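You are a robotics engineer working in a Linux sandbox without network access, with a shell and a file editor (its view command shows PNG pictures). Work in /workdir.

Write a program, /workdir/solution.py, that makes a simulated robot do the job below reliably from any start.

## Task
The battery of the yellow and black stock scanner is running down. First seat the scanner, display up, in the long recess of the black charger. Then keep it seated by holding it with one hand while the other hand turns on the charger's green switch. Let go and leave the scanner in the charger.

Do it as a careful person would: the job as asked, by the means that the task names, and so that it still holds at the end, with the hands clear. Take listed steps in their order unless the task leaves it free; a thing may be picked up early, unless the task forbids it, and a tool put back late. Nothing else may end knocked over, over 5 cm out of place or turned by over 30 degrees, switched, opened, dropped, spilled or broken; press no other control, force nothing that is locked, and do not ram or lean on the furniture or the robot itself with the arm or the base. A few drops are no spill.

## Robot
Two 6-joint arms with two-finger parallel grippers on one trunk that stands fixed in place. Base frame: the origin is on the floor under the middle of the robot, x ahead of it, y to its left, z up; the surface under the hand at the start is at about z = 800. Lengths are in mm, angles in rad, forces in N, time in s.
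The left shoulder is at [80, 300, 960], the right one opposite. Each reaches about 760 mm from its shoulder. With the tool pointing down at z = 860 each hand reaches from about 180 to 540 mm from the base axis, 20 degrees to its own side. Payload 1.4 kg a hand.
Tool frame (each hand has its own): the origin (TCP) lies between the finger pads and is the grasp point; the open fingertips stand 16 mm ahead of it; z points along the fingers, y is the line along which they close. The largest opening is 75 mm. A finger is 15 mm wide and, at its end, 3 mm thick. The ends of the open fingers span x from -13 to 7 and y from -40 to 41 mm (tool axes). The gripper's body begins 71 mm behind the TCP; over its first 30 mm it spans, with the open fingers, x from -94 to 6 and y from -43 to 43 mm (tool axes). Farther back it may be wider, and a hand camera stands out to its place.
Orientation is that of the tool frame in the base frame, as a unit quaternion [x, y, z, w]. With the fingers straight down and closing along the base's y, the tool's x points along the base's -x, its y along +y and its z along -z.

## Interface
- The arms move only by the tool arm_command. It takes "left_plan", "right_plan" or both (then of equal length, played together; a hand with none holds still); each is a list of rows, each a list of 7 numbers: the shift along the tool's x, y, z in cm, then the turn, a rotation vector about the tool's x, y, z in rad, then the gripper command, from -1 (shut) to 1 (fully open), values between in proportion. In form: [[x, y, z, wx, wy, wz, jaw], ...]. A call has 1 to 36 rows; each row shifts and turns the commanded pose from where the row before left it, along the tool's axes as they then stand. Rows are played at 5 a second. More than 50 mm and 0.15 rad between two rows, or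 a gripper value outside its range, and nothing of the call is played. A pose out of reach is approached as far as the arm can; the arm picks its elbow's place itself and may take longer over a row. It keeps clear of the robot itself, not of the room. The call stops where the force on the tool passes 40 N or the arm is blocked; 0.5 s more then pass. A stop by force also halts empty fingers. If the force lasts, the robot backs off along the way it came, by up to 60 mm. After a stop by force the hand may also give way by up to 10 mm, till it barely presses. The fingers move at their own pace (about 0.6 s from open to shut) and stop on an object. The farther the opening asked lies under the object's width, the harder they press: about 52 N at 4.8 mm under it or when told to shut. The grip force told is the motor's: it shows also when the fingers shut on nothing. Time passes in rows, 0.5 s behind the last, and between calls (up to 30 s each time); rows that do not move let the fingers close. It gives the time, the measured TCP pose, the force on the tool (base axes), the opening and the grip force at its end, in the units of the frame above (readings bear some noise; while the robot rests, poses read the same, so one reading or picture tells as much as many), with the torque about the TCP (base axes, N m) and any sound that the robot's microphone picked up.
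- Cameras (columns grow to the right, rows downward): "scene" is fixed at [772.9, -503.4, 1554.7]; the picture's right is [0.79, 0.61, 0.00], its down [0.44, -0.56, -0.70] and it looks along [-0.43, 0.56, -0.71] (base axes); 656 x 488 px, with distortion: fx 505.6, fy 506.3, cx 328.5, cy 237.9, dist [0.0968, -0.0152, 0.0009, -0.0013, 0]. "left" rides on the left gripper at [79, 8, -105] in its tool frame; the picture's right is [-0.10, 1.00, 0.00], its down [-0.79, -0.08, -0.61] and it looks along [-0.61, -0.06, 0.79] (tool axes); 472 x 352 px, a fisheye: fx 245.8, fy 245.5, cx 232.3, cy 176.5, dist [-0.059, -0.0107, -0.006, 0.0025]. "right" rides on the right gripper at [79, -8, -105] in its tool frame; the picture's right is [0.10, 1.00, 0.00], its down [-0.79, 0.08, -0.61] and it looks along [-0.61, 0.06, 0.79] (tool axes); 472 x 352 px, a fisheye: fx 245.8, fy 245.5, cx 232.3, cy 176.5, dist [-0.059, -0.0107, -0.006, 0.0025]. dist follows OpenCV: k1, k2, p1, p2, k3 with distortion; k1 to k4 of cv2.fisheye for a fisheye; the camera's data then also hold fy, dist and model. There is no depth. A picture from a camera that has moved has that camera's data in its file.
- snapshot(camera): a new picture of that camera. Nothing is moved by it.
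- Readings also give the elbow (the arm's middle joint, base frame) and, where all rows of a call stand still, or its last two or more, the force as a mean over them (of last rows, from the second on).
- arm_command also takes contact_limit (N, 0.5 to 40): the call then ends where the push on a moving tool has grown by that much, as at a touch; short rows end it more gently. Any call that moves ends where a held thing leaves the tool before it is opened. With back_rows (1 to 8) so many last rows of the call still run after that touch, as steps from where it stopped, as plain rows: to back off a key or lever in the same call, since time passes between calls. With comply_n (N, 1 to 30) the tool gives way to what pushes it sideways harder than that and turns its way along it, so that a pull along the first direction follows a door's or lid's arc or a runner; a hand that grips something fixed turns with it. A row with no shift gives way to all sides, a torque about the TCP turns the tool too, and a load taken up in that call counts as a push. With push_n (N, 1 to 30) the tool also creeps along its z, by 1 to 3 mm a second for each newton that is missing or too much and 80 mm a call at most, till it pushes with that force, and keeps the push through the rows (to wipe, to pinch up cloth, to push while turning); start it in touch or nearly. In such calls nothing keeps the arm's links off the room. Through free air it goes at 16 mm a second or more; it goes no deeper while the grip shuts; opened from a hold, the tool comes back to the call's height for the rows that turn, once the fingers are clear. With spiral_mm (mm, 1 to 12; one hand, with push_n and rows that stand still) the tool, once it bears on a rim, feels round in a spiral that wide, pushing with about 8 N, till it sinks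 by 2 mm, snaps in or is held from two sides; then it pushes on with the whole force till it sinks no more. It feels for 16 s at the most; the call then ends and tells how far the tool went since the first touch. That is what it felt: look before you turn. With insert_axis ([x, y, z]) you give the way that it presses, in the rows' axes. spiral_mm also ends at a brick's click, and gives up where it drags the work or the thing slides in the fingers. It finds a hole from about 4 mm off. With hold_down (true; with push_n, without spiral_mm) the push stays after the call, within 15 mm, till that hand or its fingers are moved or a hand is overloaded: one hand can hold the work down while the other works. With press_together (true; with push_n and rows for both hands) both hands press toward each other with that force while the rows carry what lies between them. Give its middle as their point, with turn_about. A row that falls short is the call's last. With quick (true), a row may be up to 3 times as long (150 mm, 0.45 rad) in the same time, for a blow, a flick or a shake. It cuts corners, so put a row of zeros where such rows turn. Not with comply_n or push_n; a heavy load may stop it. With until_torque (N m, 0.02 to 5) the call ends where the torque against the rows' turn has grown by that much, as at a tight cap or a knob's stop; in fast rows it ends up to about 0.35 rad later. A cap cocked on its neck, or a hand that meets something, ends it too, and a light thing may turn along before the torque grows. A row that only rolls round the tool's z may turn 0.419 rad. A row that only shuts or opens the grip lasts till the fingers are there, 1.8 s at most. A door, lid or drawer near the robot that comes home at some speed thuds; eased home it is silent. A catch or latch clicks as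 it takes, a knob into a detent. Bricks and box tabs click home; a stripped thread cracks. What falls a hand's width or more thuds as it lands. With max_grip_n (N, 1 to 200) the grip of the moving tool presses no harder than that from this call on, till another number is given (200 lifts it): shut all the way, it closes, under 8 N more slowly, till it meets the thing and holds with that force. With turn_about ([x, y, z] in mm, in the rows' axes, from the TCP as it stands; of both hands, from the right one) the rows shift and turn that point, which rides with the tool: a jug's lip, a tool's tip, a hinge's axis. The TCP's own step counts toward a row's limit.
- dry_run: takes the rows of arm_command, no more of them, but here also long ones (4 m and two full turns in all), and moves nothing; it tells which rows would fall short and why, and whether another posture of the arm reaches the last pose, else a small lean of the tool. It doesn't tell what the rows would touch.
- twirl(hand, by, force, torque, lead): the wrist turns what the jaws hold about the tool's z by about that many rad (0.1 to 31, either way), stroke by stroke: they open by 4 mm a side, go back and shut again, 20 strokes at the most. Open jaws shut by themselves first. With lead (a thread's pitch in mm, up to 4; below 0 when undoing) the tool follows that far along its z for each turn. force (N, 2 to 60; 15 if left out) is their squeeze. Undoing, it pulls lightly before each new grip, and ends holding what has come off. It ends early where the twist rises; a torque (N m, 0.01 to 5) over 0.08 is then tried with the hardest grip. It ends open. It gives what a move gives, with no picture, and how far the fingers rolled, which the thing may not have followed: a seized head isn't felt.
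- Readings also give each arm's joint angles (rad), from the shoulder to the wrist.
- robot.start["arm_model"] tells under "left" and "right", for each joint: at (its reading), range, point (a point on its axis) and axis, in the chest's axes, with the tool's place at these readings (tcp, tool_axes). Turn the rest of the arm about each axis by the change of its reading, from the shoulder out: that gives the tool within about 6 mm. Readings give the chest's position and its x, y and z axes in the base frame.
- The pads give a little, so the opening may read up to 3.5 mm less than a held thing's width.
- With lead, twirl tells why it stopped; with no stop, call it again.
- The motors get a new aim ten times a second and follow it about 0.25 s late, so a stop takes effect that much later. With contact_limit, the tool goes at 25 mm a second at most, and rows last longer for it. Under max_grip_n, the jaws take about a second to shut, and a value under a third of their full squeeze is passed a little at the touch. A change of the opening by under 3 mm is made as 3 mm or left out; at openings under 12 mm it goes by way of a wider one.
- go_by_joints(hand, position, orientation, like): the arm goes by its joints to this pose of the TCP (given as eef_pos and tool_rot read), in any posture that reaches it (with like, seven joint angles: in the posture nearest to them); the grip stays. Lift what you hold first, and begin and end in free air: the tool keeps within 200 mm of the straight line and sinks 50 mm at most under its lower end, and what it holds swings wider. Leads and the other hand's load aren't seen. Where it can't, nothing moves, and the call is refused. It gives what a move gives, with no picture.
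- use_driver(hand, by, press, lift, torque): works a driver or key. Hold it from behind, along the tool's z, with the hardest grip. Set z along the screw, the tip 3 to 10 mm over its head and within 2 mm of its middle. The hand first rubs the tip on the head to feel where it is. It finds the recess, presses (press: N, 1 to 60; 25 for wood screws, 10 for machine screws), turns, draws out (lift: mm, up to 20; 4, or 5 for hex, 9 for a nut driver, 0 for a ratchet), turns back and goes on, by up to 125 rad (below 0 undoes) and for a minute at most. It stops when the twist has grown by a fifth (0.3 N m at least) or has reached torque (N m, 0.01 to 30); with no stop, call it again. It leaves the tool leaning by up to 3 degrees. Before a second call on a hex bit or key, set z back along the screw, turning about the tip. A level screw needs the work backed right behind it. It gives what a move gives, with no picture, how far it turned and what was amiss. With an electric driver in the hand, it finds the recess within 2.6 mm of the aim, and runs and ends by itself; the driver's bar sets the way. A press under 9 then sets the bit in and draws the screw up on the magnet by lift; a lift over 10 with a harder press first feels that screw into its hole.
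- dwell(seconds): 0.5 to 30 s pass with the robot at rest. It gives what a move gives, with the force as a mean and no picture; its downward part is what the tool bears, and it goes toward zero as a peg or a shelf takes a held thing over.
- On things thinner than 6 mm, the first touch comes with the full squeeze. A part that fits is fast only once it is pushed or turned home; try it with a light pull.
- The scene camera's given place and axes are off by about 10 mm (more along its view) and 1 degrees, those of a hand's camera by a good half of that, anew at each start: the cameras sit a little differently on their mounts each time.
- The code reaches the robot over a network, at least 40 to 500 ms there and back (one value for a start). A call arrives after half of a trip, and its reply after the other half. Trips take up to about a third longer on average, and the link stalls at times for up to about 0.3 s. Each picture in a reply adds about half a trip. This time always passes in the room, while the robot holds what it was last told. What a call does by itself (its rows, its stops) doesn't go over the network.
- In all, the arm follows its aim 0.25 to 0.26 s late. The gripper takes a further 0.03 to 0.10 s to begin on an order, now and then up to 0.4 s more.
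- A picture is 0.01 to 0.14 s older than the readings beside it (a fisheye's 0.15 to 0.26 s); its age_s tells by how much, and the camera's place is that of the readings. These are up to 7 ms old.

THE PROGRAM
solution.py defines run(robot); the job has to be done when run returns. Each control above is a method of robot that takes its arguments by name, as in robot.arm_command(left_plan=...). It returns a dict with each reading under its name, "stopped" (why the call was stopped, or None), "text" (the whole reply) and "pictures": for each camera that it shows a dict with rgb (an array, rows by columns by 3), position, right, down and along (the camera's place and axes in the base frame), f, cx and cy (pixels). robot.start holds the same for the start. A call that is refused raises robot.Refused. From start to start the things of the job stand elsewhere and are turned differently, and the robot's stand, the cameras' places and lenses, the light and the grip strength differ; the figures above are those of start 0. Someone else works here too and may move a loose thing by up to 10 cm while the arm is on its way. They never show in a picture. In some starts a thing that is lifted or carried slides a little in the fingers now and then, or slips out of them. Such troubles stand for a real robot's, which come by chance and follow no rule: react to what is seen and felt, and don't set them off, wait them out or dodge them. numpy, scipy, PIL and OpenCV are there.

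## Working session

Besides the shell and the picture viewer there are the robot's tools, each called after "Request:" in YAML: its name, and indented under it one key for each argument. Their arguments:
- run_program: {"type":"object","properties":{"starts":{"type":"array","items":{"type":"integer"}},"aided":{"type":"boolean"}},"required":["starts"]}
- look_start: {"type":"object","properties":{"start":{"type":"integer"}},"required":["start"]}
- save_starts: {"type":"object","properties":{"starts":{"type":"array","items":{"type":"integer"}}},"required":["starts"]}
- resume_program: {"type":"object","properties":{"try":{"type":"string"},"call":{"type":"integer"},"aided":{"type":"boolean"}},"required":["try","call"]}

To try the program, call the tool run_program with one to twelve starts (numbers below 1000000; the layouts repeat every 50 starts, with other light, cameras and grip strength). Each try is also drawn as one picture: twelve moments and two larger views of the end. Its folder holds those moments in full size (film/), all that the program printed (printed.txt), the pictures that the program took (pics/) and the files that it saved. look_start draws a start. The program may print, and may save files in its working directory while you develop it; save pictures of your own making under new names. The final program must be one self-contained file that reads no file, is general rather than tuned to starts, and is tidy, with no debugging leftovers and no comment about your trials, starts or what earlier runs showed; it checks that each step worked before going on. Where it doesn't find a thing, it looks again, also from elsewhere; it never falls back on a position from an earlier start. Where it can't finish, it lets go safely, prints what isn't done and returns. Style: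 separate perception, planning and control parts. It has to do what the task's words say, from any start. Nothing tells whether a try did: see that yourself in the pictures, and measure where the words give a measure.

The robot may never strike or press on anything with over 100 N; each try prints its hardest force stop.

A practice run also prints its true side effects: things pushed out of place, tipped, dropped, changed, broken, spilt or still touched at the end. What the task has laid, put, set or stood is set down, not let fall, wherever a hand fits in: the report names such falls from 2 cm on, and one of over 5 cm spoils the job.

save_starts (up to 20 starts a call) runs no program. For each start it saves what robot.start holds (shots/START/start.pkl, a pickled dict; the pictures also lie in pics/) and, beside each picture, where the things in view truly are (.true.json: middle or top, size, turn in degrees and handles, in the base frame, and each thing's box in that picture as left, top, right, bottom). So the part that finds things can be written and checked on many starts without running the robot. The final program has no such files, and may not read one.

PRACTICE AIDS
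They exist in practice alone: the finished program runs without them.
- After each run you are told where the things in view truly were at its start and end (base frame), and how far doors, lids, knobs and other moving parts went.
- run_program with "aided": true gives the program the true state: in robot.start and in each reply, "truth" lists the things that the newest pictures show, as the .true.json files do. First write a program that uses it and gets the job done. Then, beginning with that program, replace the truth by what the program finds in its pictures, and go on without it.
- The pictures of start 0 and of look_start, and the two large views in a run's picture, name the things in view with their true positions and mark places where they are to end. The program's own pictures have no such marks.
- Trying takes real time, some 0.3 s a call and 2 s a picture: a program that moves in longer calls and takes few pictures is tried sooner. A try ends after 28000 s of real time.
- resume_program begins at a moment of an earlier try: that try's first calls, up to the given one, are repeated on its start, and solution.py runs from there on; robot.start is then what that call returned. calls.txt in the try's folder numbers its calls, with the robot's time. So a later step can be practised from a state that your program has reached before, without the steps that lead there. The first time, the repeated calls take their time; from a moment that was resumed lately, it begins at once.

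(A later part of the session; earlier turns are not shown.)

View /workdir/dev/sheets19/grp_a.png

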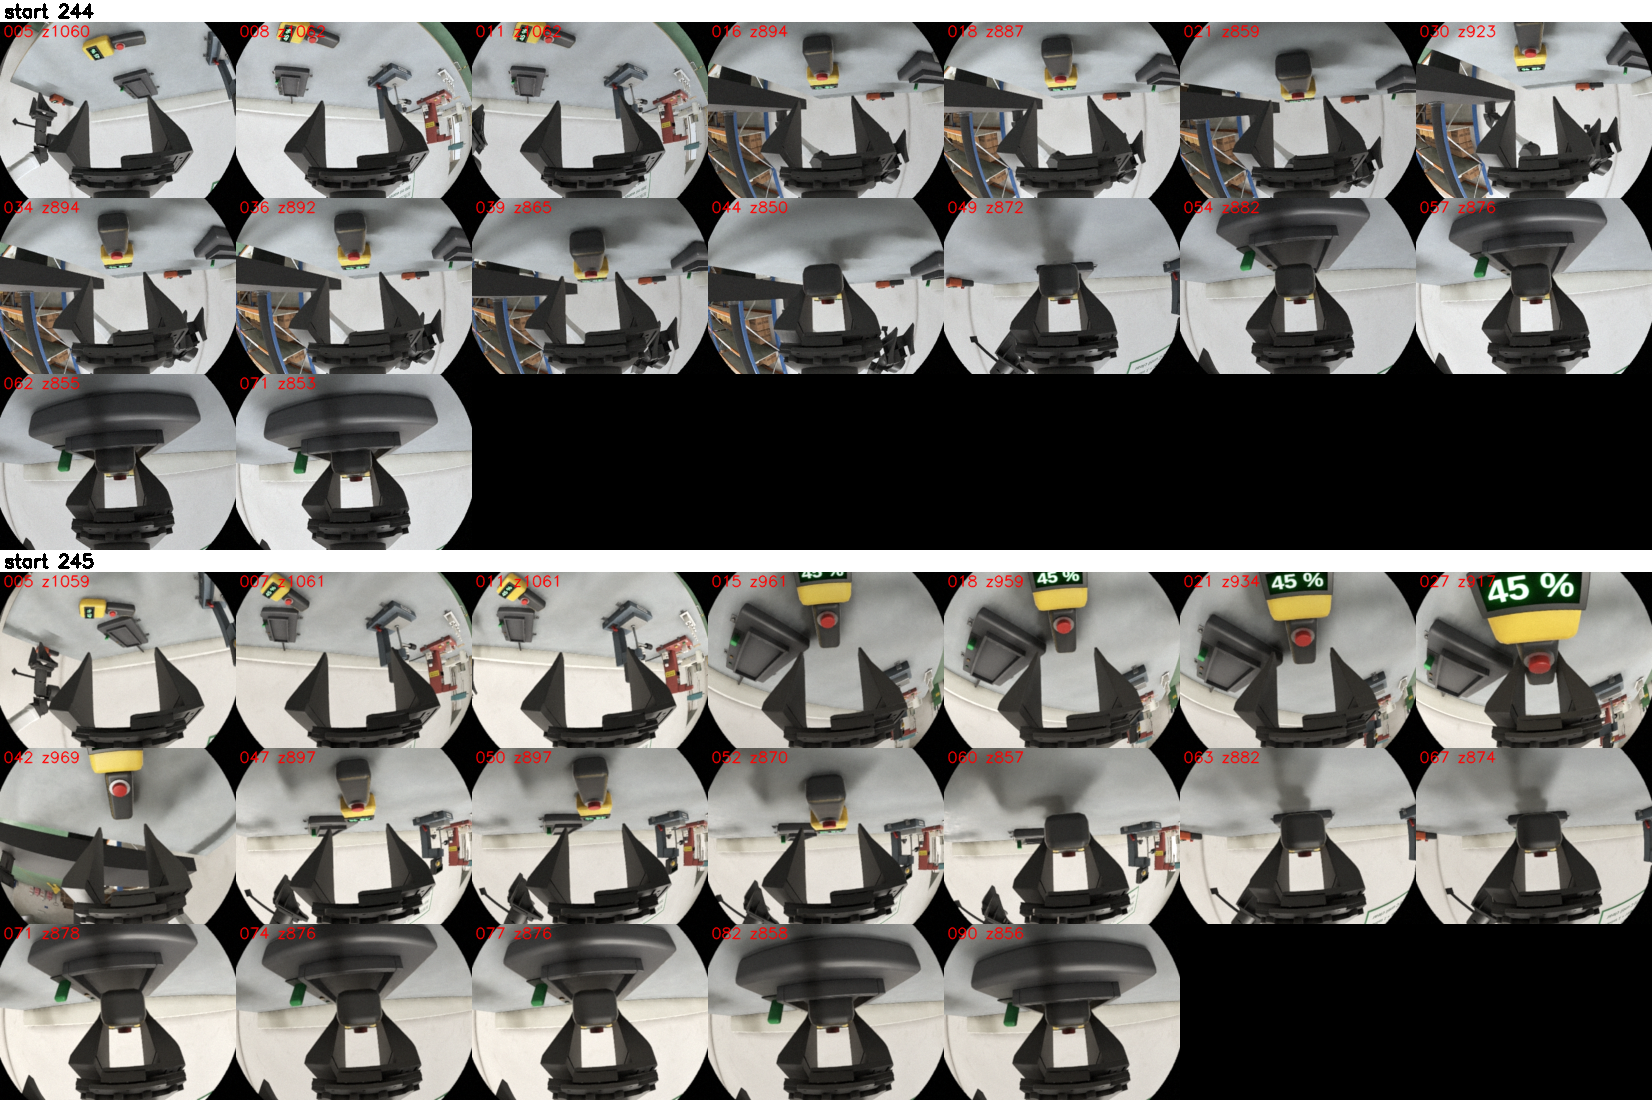

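View /workdir/dev/sheets19/grp_b.png

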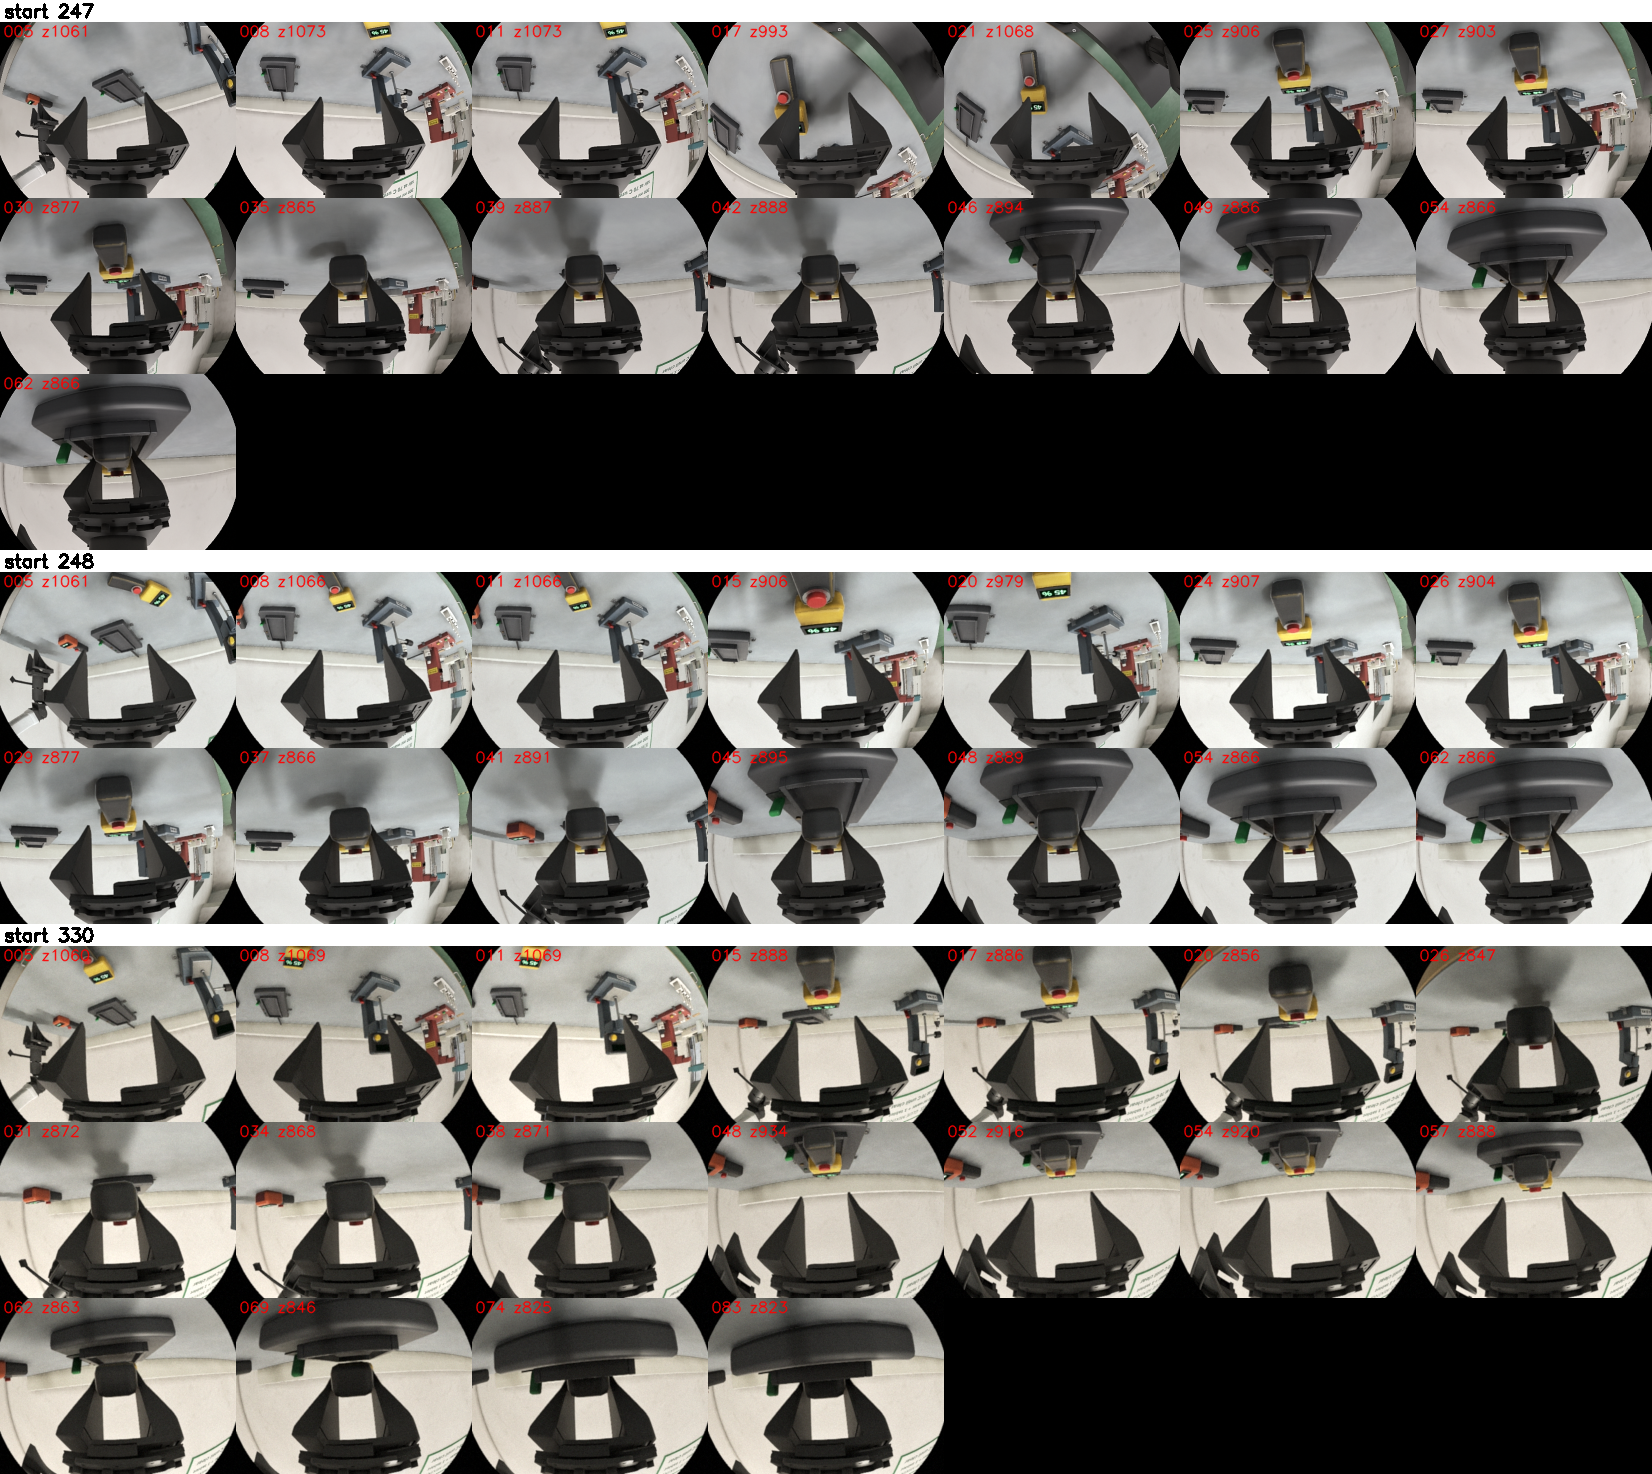

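View /workdir/dev/sheets19/grp_c.png

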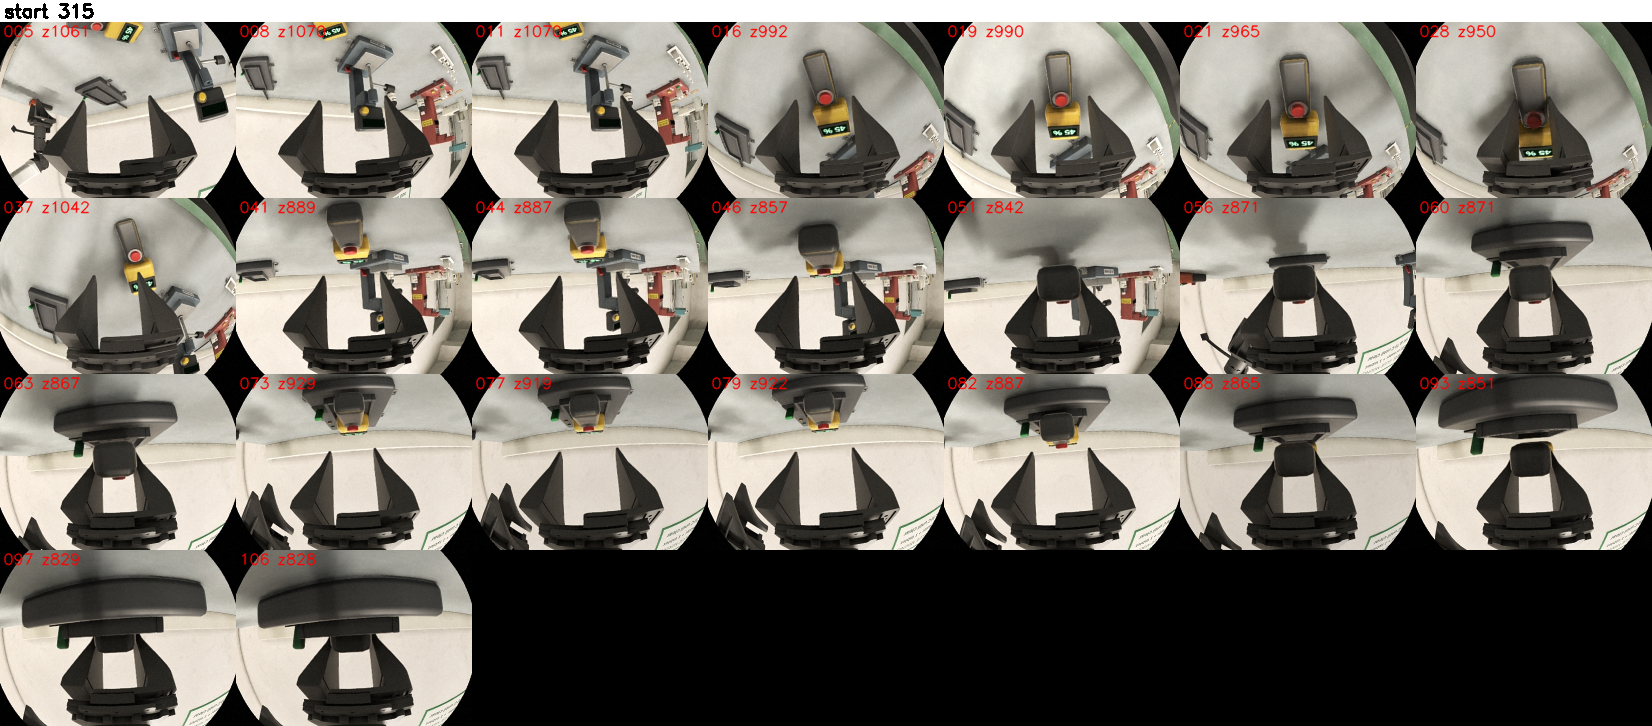

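View /workdir/dev/sheets19/grp_d.png

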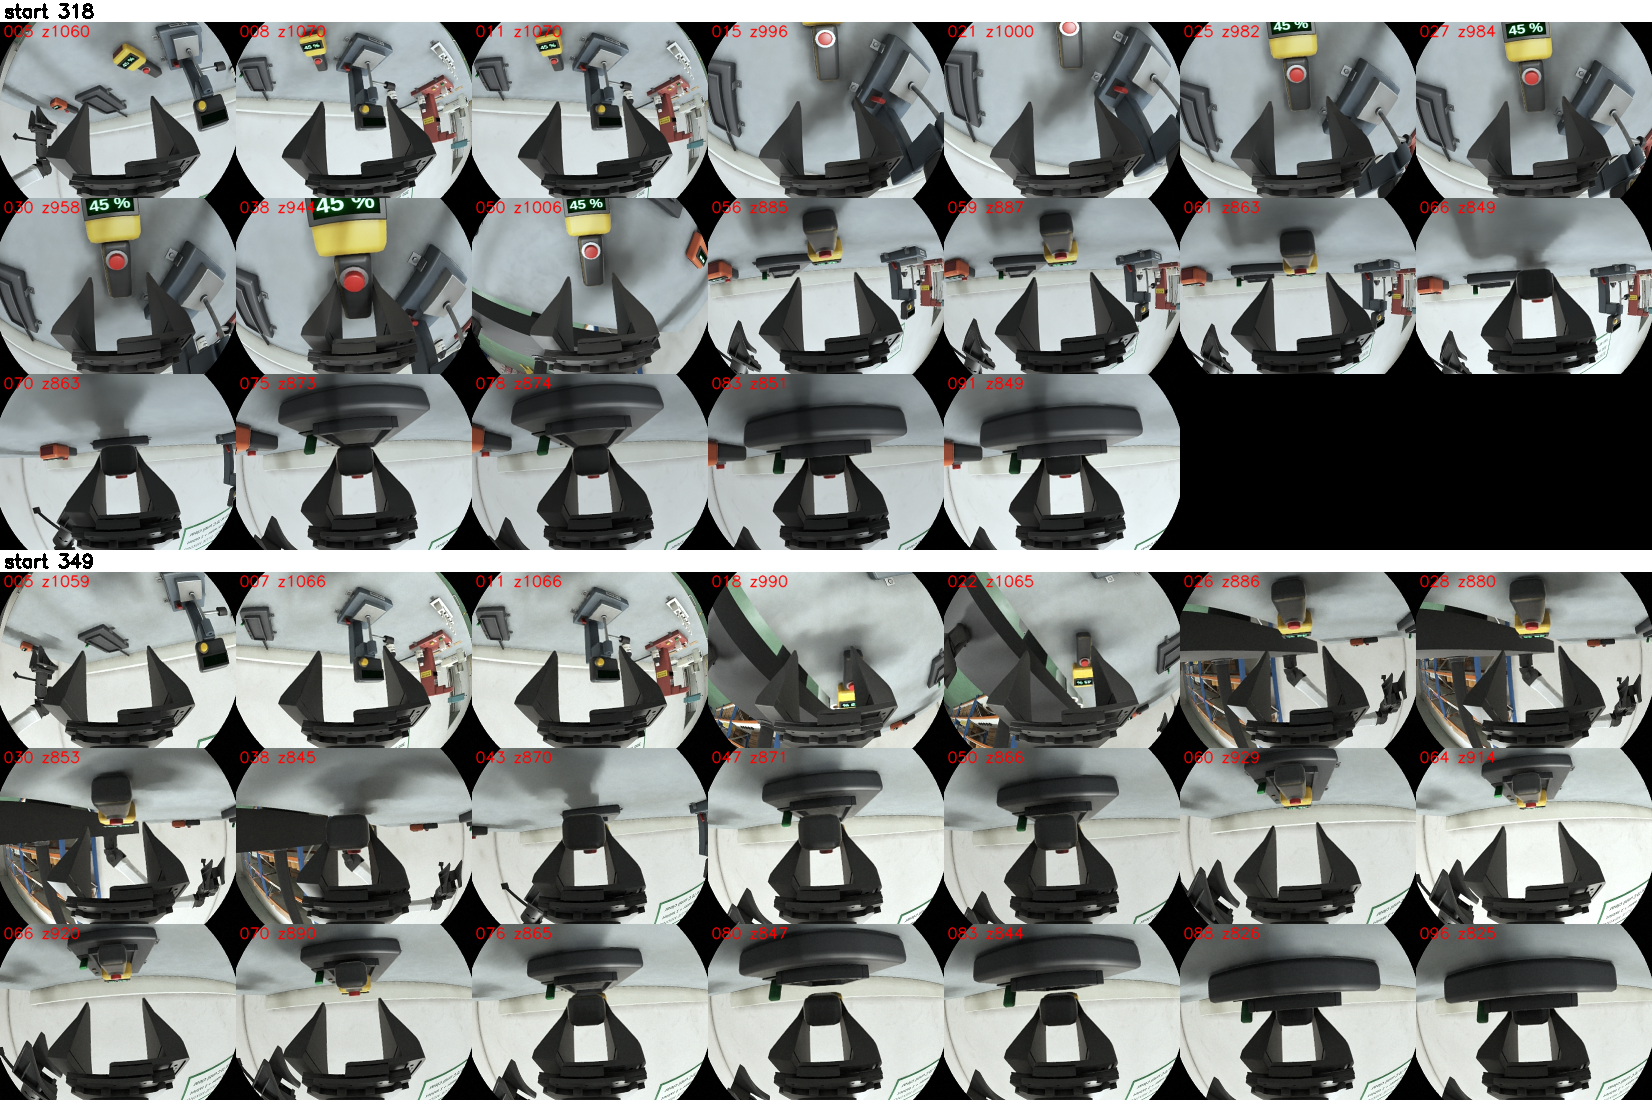

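```bash
cd /workdir; for s in 244 246 315 317 326 245 318 313; do echo "== $s"; awk '{printf "%s%s(%s) ", ($4=="snapshot"?"S":"a"), $1, $2}' runs/019_start$s/calls.txt | cut -d' ' -f18-64; ls runs/019_start$s/pics/*.png | xargs -n1 basename | sed 's/.png//' | sed -n 8,22p | tr '\n' ' '; echo; done
```

```text
== 244
a18(41.3) a19(43.2) a20(44.6) a21(46.3) a22(49.5) S23(49.8) a24(52.0) a25(53.7) S26(54.0) a27(55.7) S28(56.0) a29(58.5) S30(58.8) a31(62.2) a32(63.8) a33(65.9) S34(66.1) S35(66.7) a36(75.2) a37(76.8) S38(77.0) S39(77.6) a40(84.7) a41(86.0) S42(86.2) S43(86.9) a44(88.8) S45(89.0) S46(89.7) a47(92.7) a48(94.4) S49(94.6) S50(95.4) a51(97.2) a52(98.7) S53(98.9) a54(100.9) a55(102.4) S56(102.7) S57(103.3) a58(105.5) a59(112.3) S60(112.6) a61(115.4) a62(116.7) a63(118.1) a64(119.4)
016_left 018_left 021_left 030_left 034_left 036_left 039_left 044_left 045_right 049_left 050_right 054_left 055_right 057_left 058_right 
== 246
a18(35.1) a19(36.5) a20(38.5) S21(38.6) S22(39.0) S23(39.6) a24(42.4) a25(43.6) a26(45.0) a27(48.0) S28(48.2) a29(51.0) a30(52.6) S31(52.8) a32(54.5) S33(54.6) a34(57.0) S35(57.2) a36(59.9) a37(61.3) a38(63.5) S39(63.6) S40(64.0) S41(64.5) a42(72.0) a43(74.6) a44(76.0) a45(77.3) a46(79.5) a47(82.6) S48(82.7) a49(85.1) a50(88.4) S51(88.5) a52(91.5) S53(91.6) a54(94.2) a55(95.4) S56(95.5) a57(98.1) a58(99.7) a59(101.9) S60(102.0) S61(102.5) a62(104.8) a63(106.0) a64(107.5)
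015_left 017_left 019_left 027_left 028_right 029_left 035_left 039_left 041_left 044_left 049_left 050_right 051_left 061_left 065_left 
== 315
a18(41.0) a19(42.6) a20(45.0) S21(45.5) S22(46.4) a23(50.0) a24(51.4) a25(53.3) a26(56.7) a27(59.0) S28(59.4) a29(62.9) a30(67.3) S31(67.7) a32(69.8) S33(70.1) a34(73.1) S35(73.5) a36(77.1) a37(78.8) a38(81.2) S39(81.5) S40(82.4) a41(88.2) S42(88.6) S43(89.4) a44(96.4) S45(96.8) S46(97.7) a47(99.8) S48(100.1) S49(101.0) a50(103.4) a51(105.3) a52(106.8) a53(109.4) S54(109.8) a55(113.7) S56(114.1) a57(116.9) a58(118.6) S59(119.0) a60(121.3) S61(121.7) a62(125.0) S63(125.4) a64(128.4)
012_right 016_left 019_left 021_left 028_left 029_right 037_left 041_left 044_left 046_left 051_left 052_right 056_left 057_right 060_left 
== 317
a18(43.5) S19(43.9) a20(46.9) S21(47.2) a22(50.4) a23(51.9) a24(53.5) a25(55.8) S26(56.1) S27(56.9) a28(65.6) a29(67.1) a30(69.0) a31(72.1) S32(72.5) a33(76.9) a34(78.8) S35(79.2) a36(81.2) S37(81.6) a38(84.6) S39(85.1) a40(88.4) a41(90.1) a42(92.5) a43(94.2) S44(94.5) S45(95.3) S46(96.3) a47(103.1) a48(105.8) a49(107.2) a50(108.8) a51(110.8) a52(114.1) S53(114.5) a54(117.3) a55(125.4) a56(128.9) S57(129.2) a58(131.3) S59(131.6) a60(135.1) S61(135.5) a62(139.0) a63(140.7) a64(143.3)
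015_left 019_left 023_left 025_left 028_left 034_left 035_right 042_left 046_left 048_left 051_left 057_left 058_right 060_left 069_left 
== 326
a18(33.8) a19(35.0) a20(36.3) a21(37.7) a22(39.7) S23(39.8) S24(40.2) S25(41.0) a26(47.0) a27(49.6) a28(50.9) a29(52.1) a30(53.5) a31(56.6) S32(56.7) a33(59.1) a34(62.9) S35(63.1) a36(64.8) S37(64.9) a38(67.5) S39(67.6) a40(70.3) a41(71.5) a42(73.1) a43(75.2) S44(75.3) S45(75.7) a46(79.3) S47(79.4) S48(79.9) a49(85.8) S50(85.9) S51(86.5) a52(88.3) S53(88.4) S54(89.0) a55(91.0) a56(92.7) a57(93.9) a58(95.7) S59(95.9) a60(99.3) S61(99.4) a62(102.0) a63(103.5) S64(103.6)
011_right 012_scene 016_left 018_left 020_left 028_left 029_right 030_left 039_left 043_left 046_left 048_left 054_left 055_right 058_left 
== 245
a18(38.3) a19(39.7) a20(41.9) S21(42.0) S22(42.4) a23(51.0) a24(58.8) a25(60.4) a26(63.0) a27(64.1) a28(65.3) a29(66.7) a30(69.7) S31(69.8) a32(71.8) a33(79.7) a34(83.1) S35(83.2) a36(84.8) S37(84.9) a38(87.4) S39(87.5) a40(91.0) a41(92.1) a42(93.3) a43(94.9) a44(96.9) S45(97.0) S46(97.4) a47(101.3) S48(101.4) S49(101.7) a50(103.3) S51(103.4) S52(103.7) a53(110.3) S54(110.4) S55(110.9) a56(112.5) S57(112.5) S58(113.1) a59(114.8) S60(114.9) S61(115.4) a62(117.8) a63(119.4) S64(119.5)
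015_left 018_left 021_left 027_left 028_right 042_left 047_left 050_left 052_left 060_left 061_right 063_left 064_right 067_left 068_right 
== 318
a18(42.2) S19(42.5) a20(44.6) S21(44.9) a22(47.9) S23(48.1) a24(51.1) a25(52.4) a26(53.8) a27(55.4) a28(57.6) S29(57.9) S30(58.7) a31(67.6) a32(74.5) a33(77.2) a34(78.7) a35(80.1) a36(81.7) a37(84.9) S38(85.2) a39(87.5) a40(95.6) a41(99.0) S42(99.2) a43(101.5) S44(101.9) a45(104.8) S46(105.1) a47(108.0) a48(109.6) a49(112.2) S50(112.5) S51(113.2) a52(117.2) S53(117.4) S54(118.0) a55(129.1) a56(130.4) S57(130.7) S58(131.5) a59(133.3) S60(133.6) S61(134.4) a62(137.3) a63(139.1) S64(139.4)
015_left 016_right 021_left 025_left 027_left 030_left 038_left 039_right 050_left 056_left 059_left 061_left 066_left 067_right 070_left 
== 313
a18(40.8) a19(42.7) a20(45.0) S21(45.3) S22(46.0) S23(47.0) a24(55.0) a25(57.7) a26(59.3) a27(60.8) a28(62.4) a29(65.6) S30(66.1) a31(68.7) a32(76.8) a33(80.3) S34(80.5) a35(83.6) S36(83.9) a37(86.9) S38(87.2) a39(90.7) a40(92.1) a41(93.5) a42(95.0) a43(96.8) a44(99.0) S45(99.3) S46(100.2) a47(104.2) S48(104.6) S49(105.3) a50(112.4) S51(112.8) S52(113.6) a53(115.8) S54(116.1) S55(116.9) a56(119.2) a57(121.0) a58(122.5) a59(124.1) S60(124.4) a61(128.1) S62(128.4) a63(131.3) a64(132.9)
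012_right 013_scene 017_left 019_left 022_left 027_left 028_right 029_left 038_left 044_left 047_left 049_left 058_left 059_right 062_left 
```

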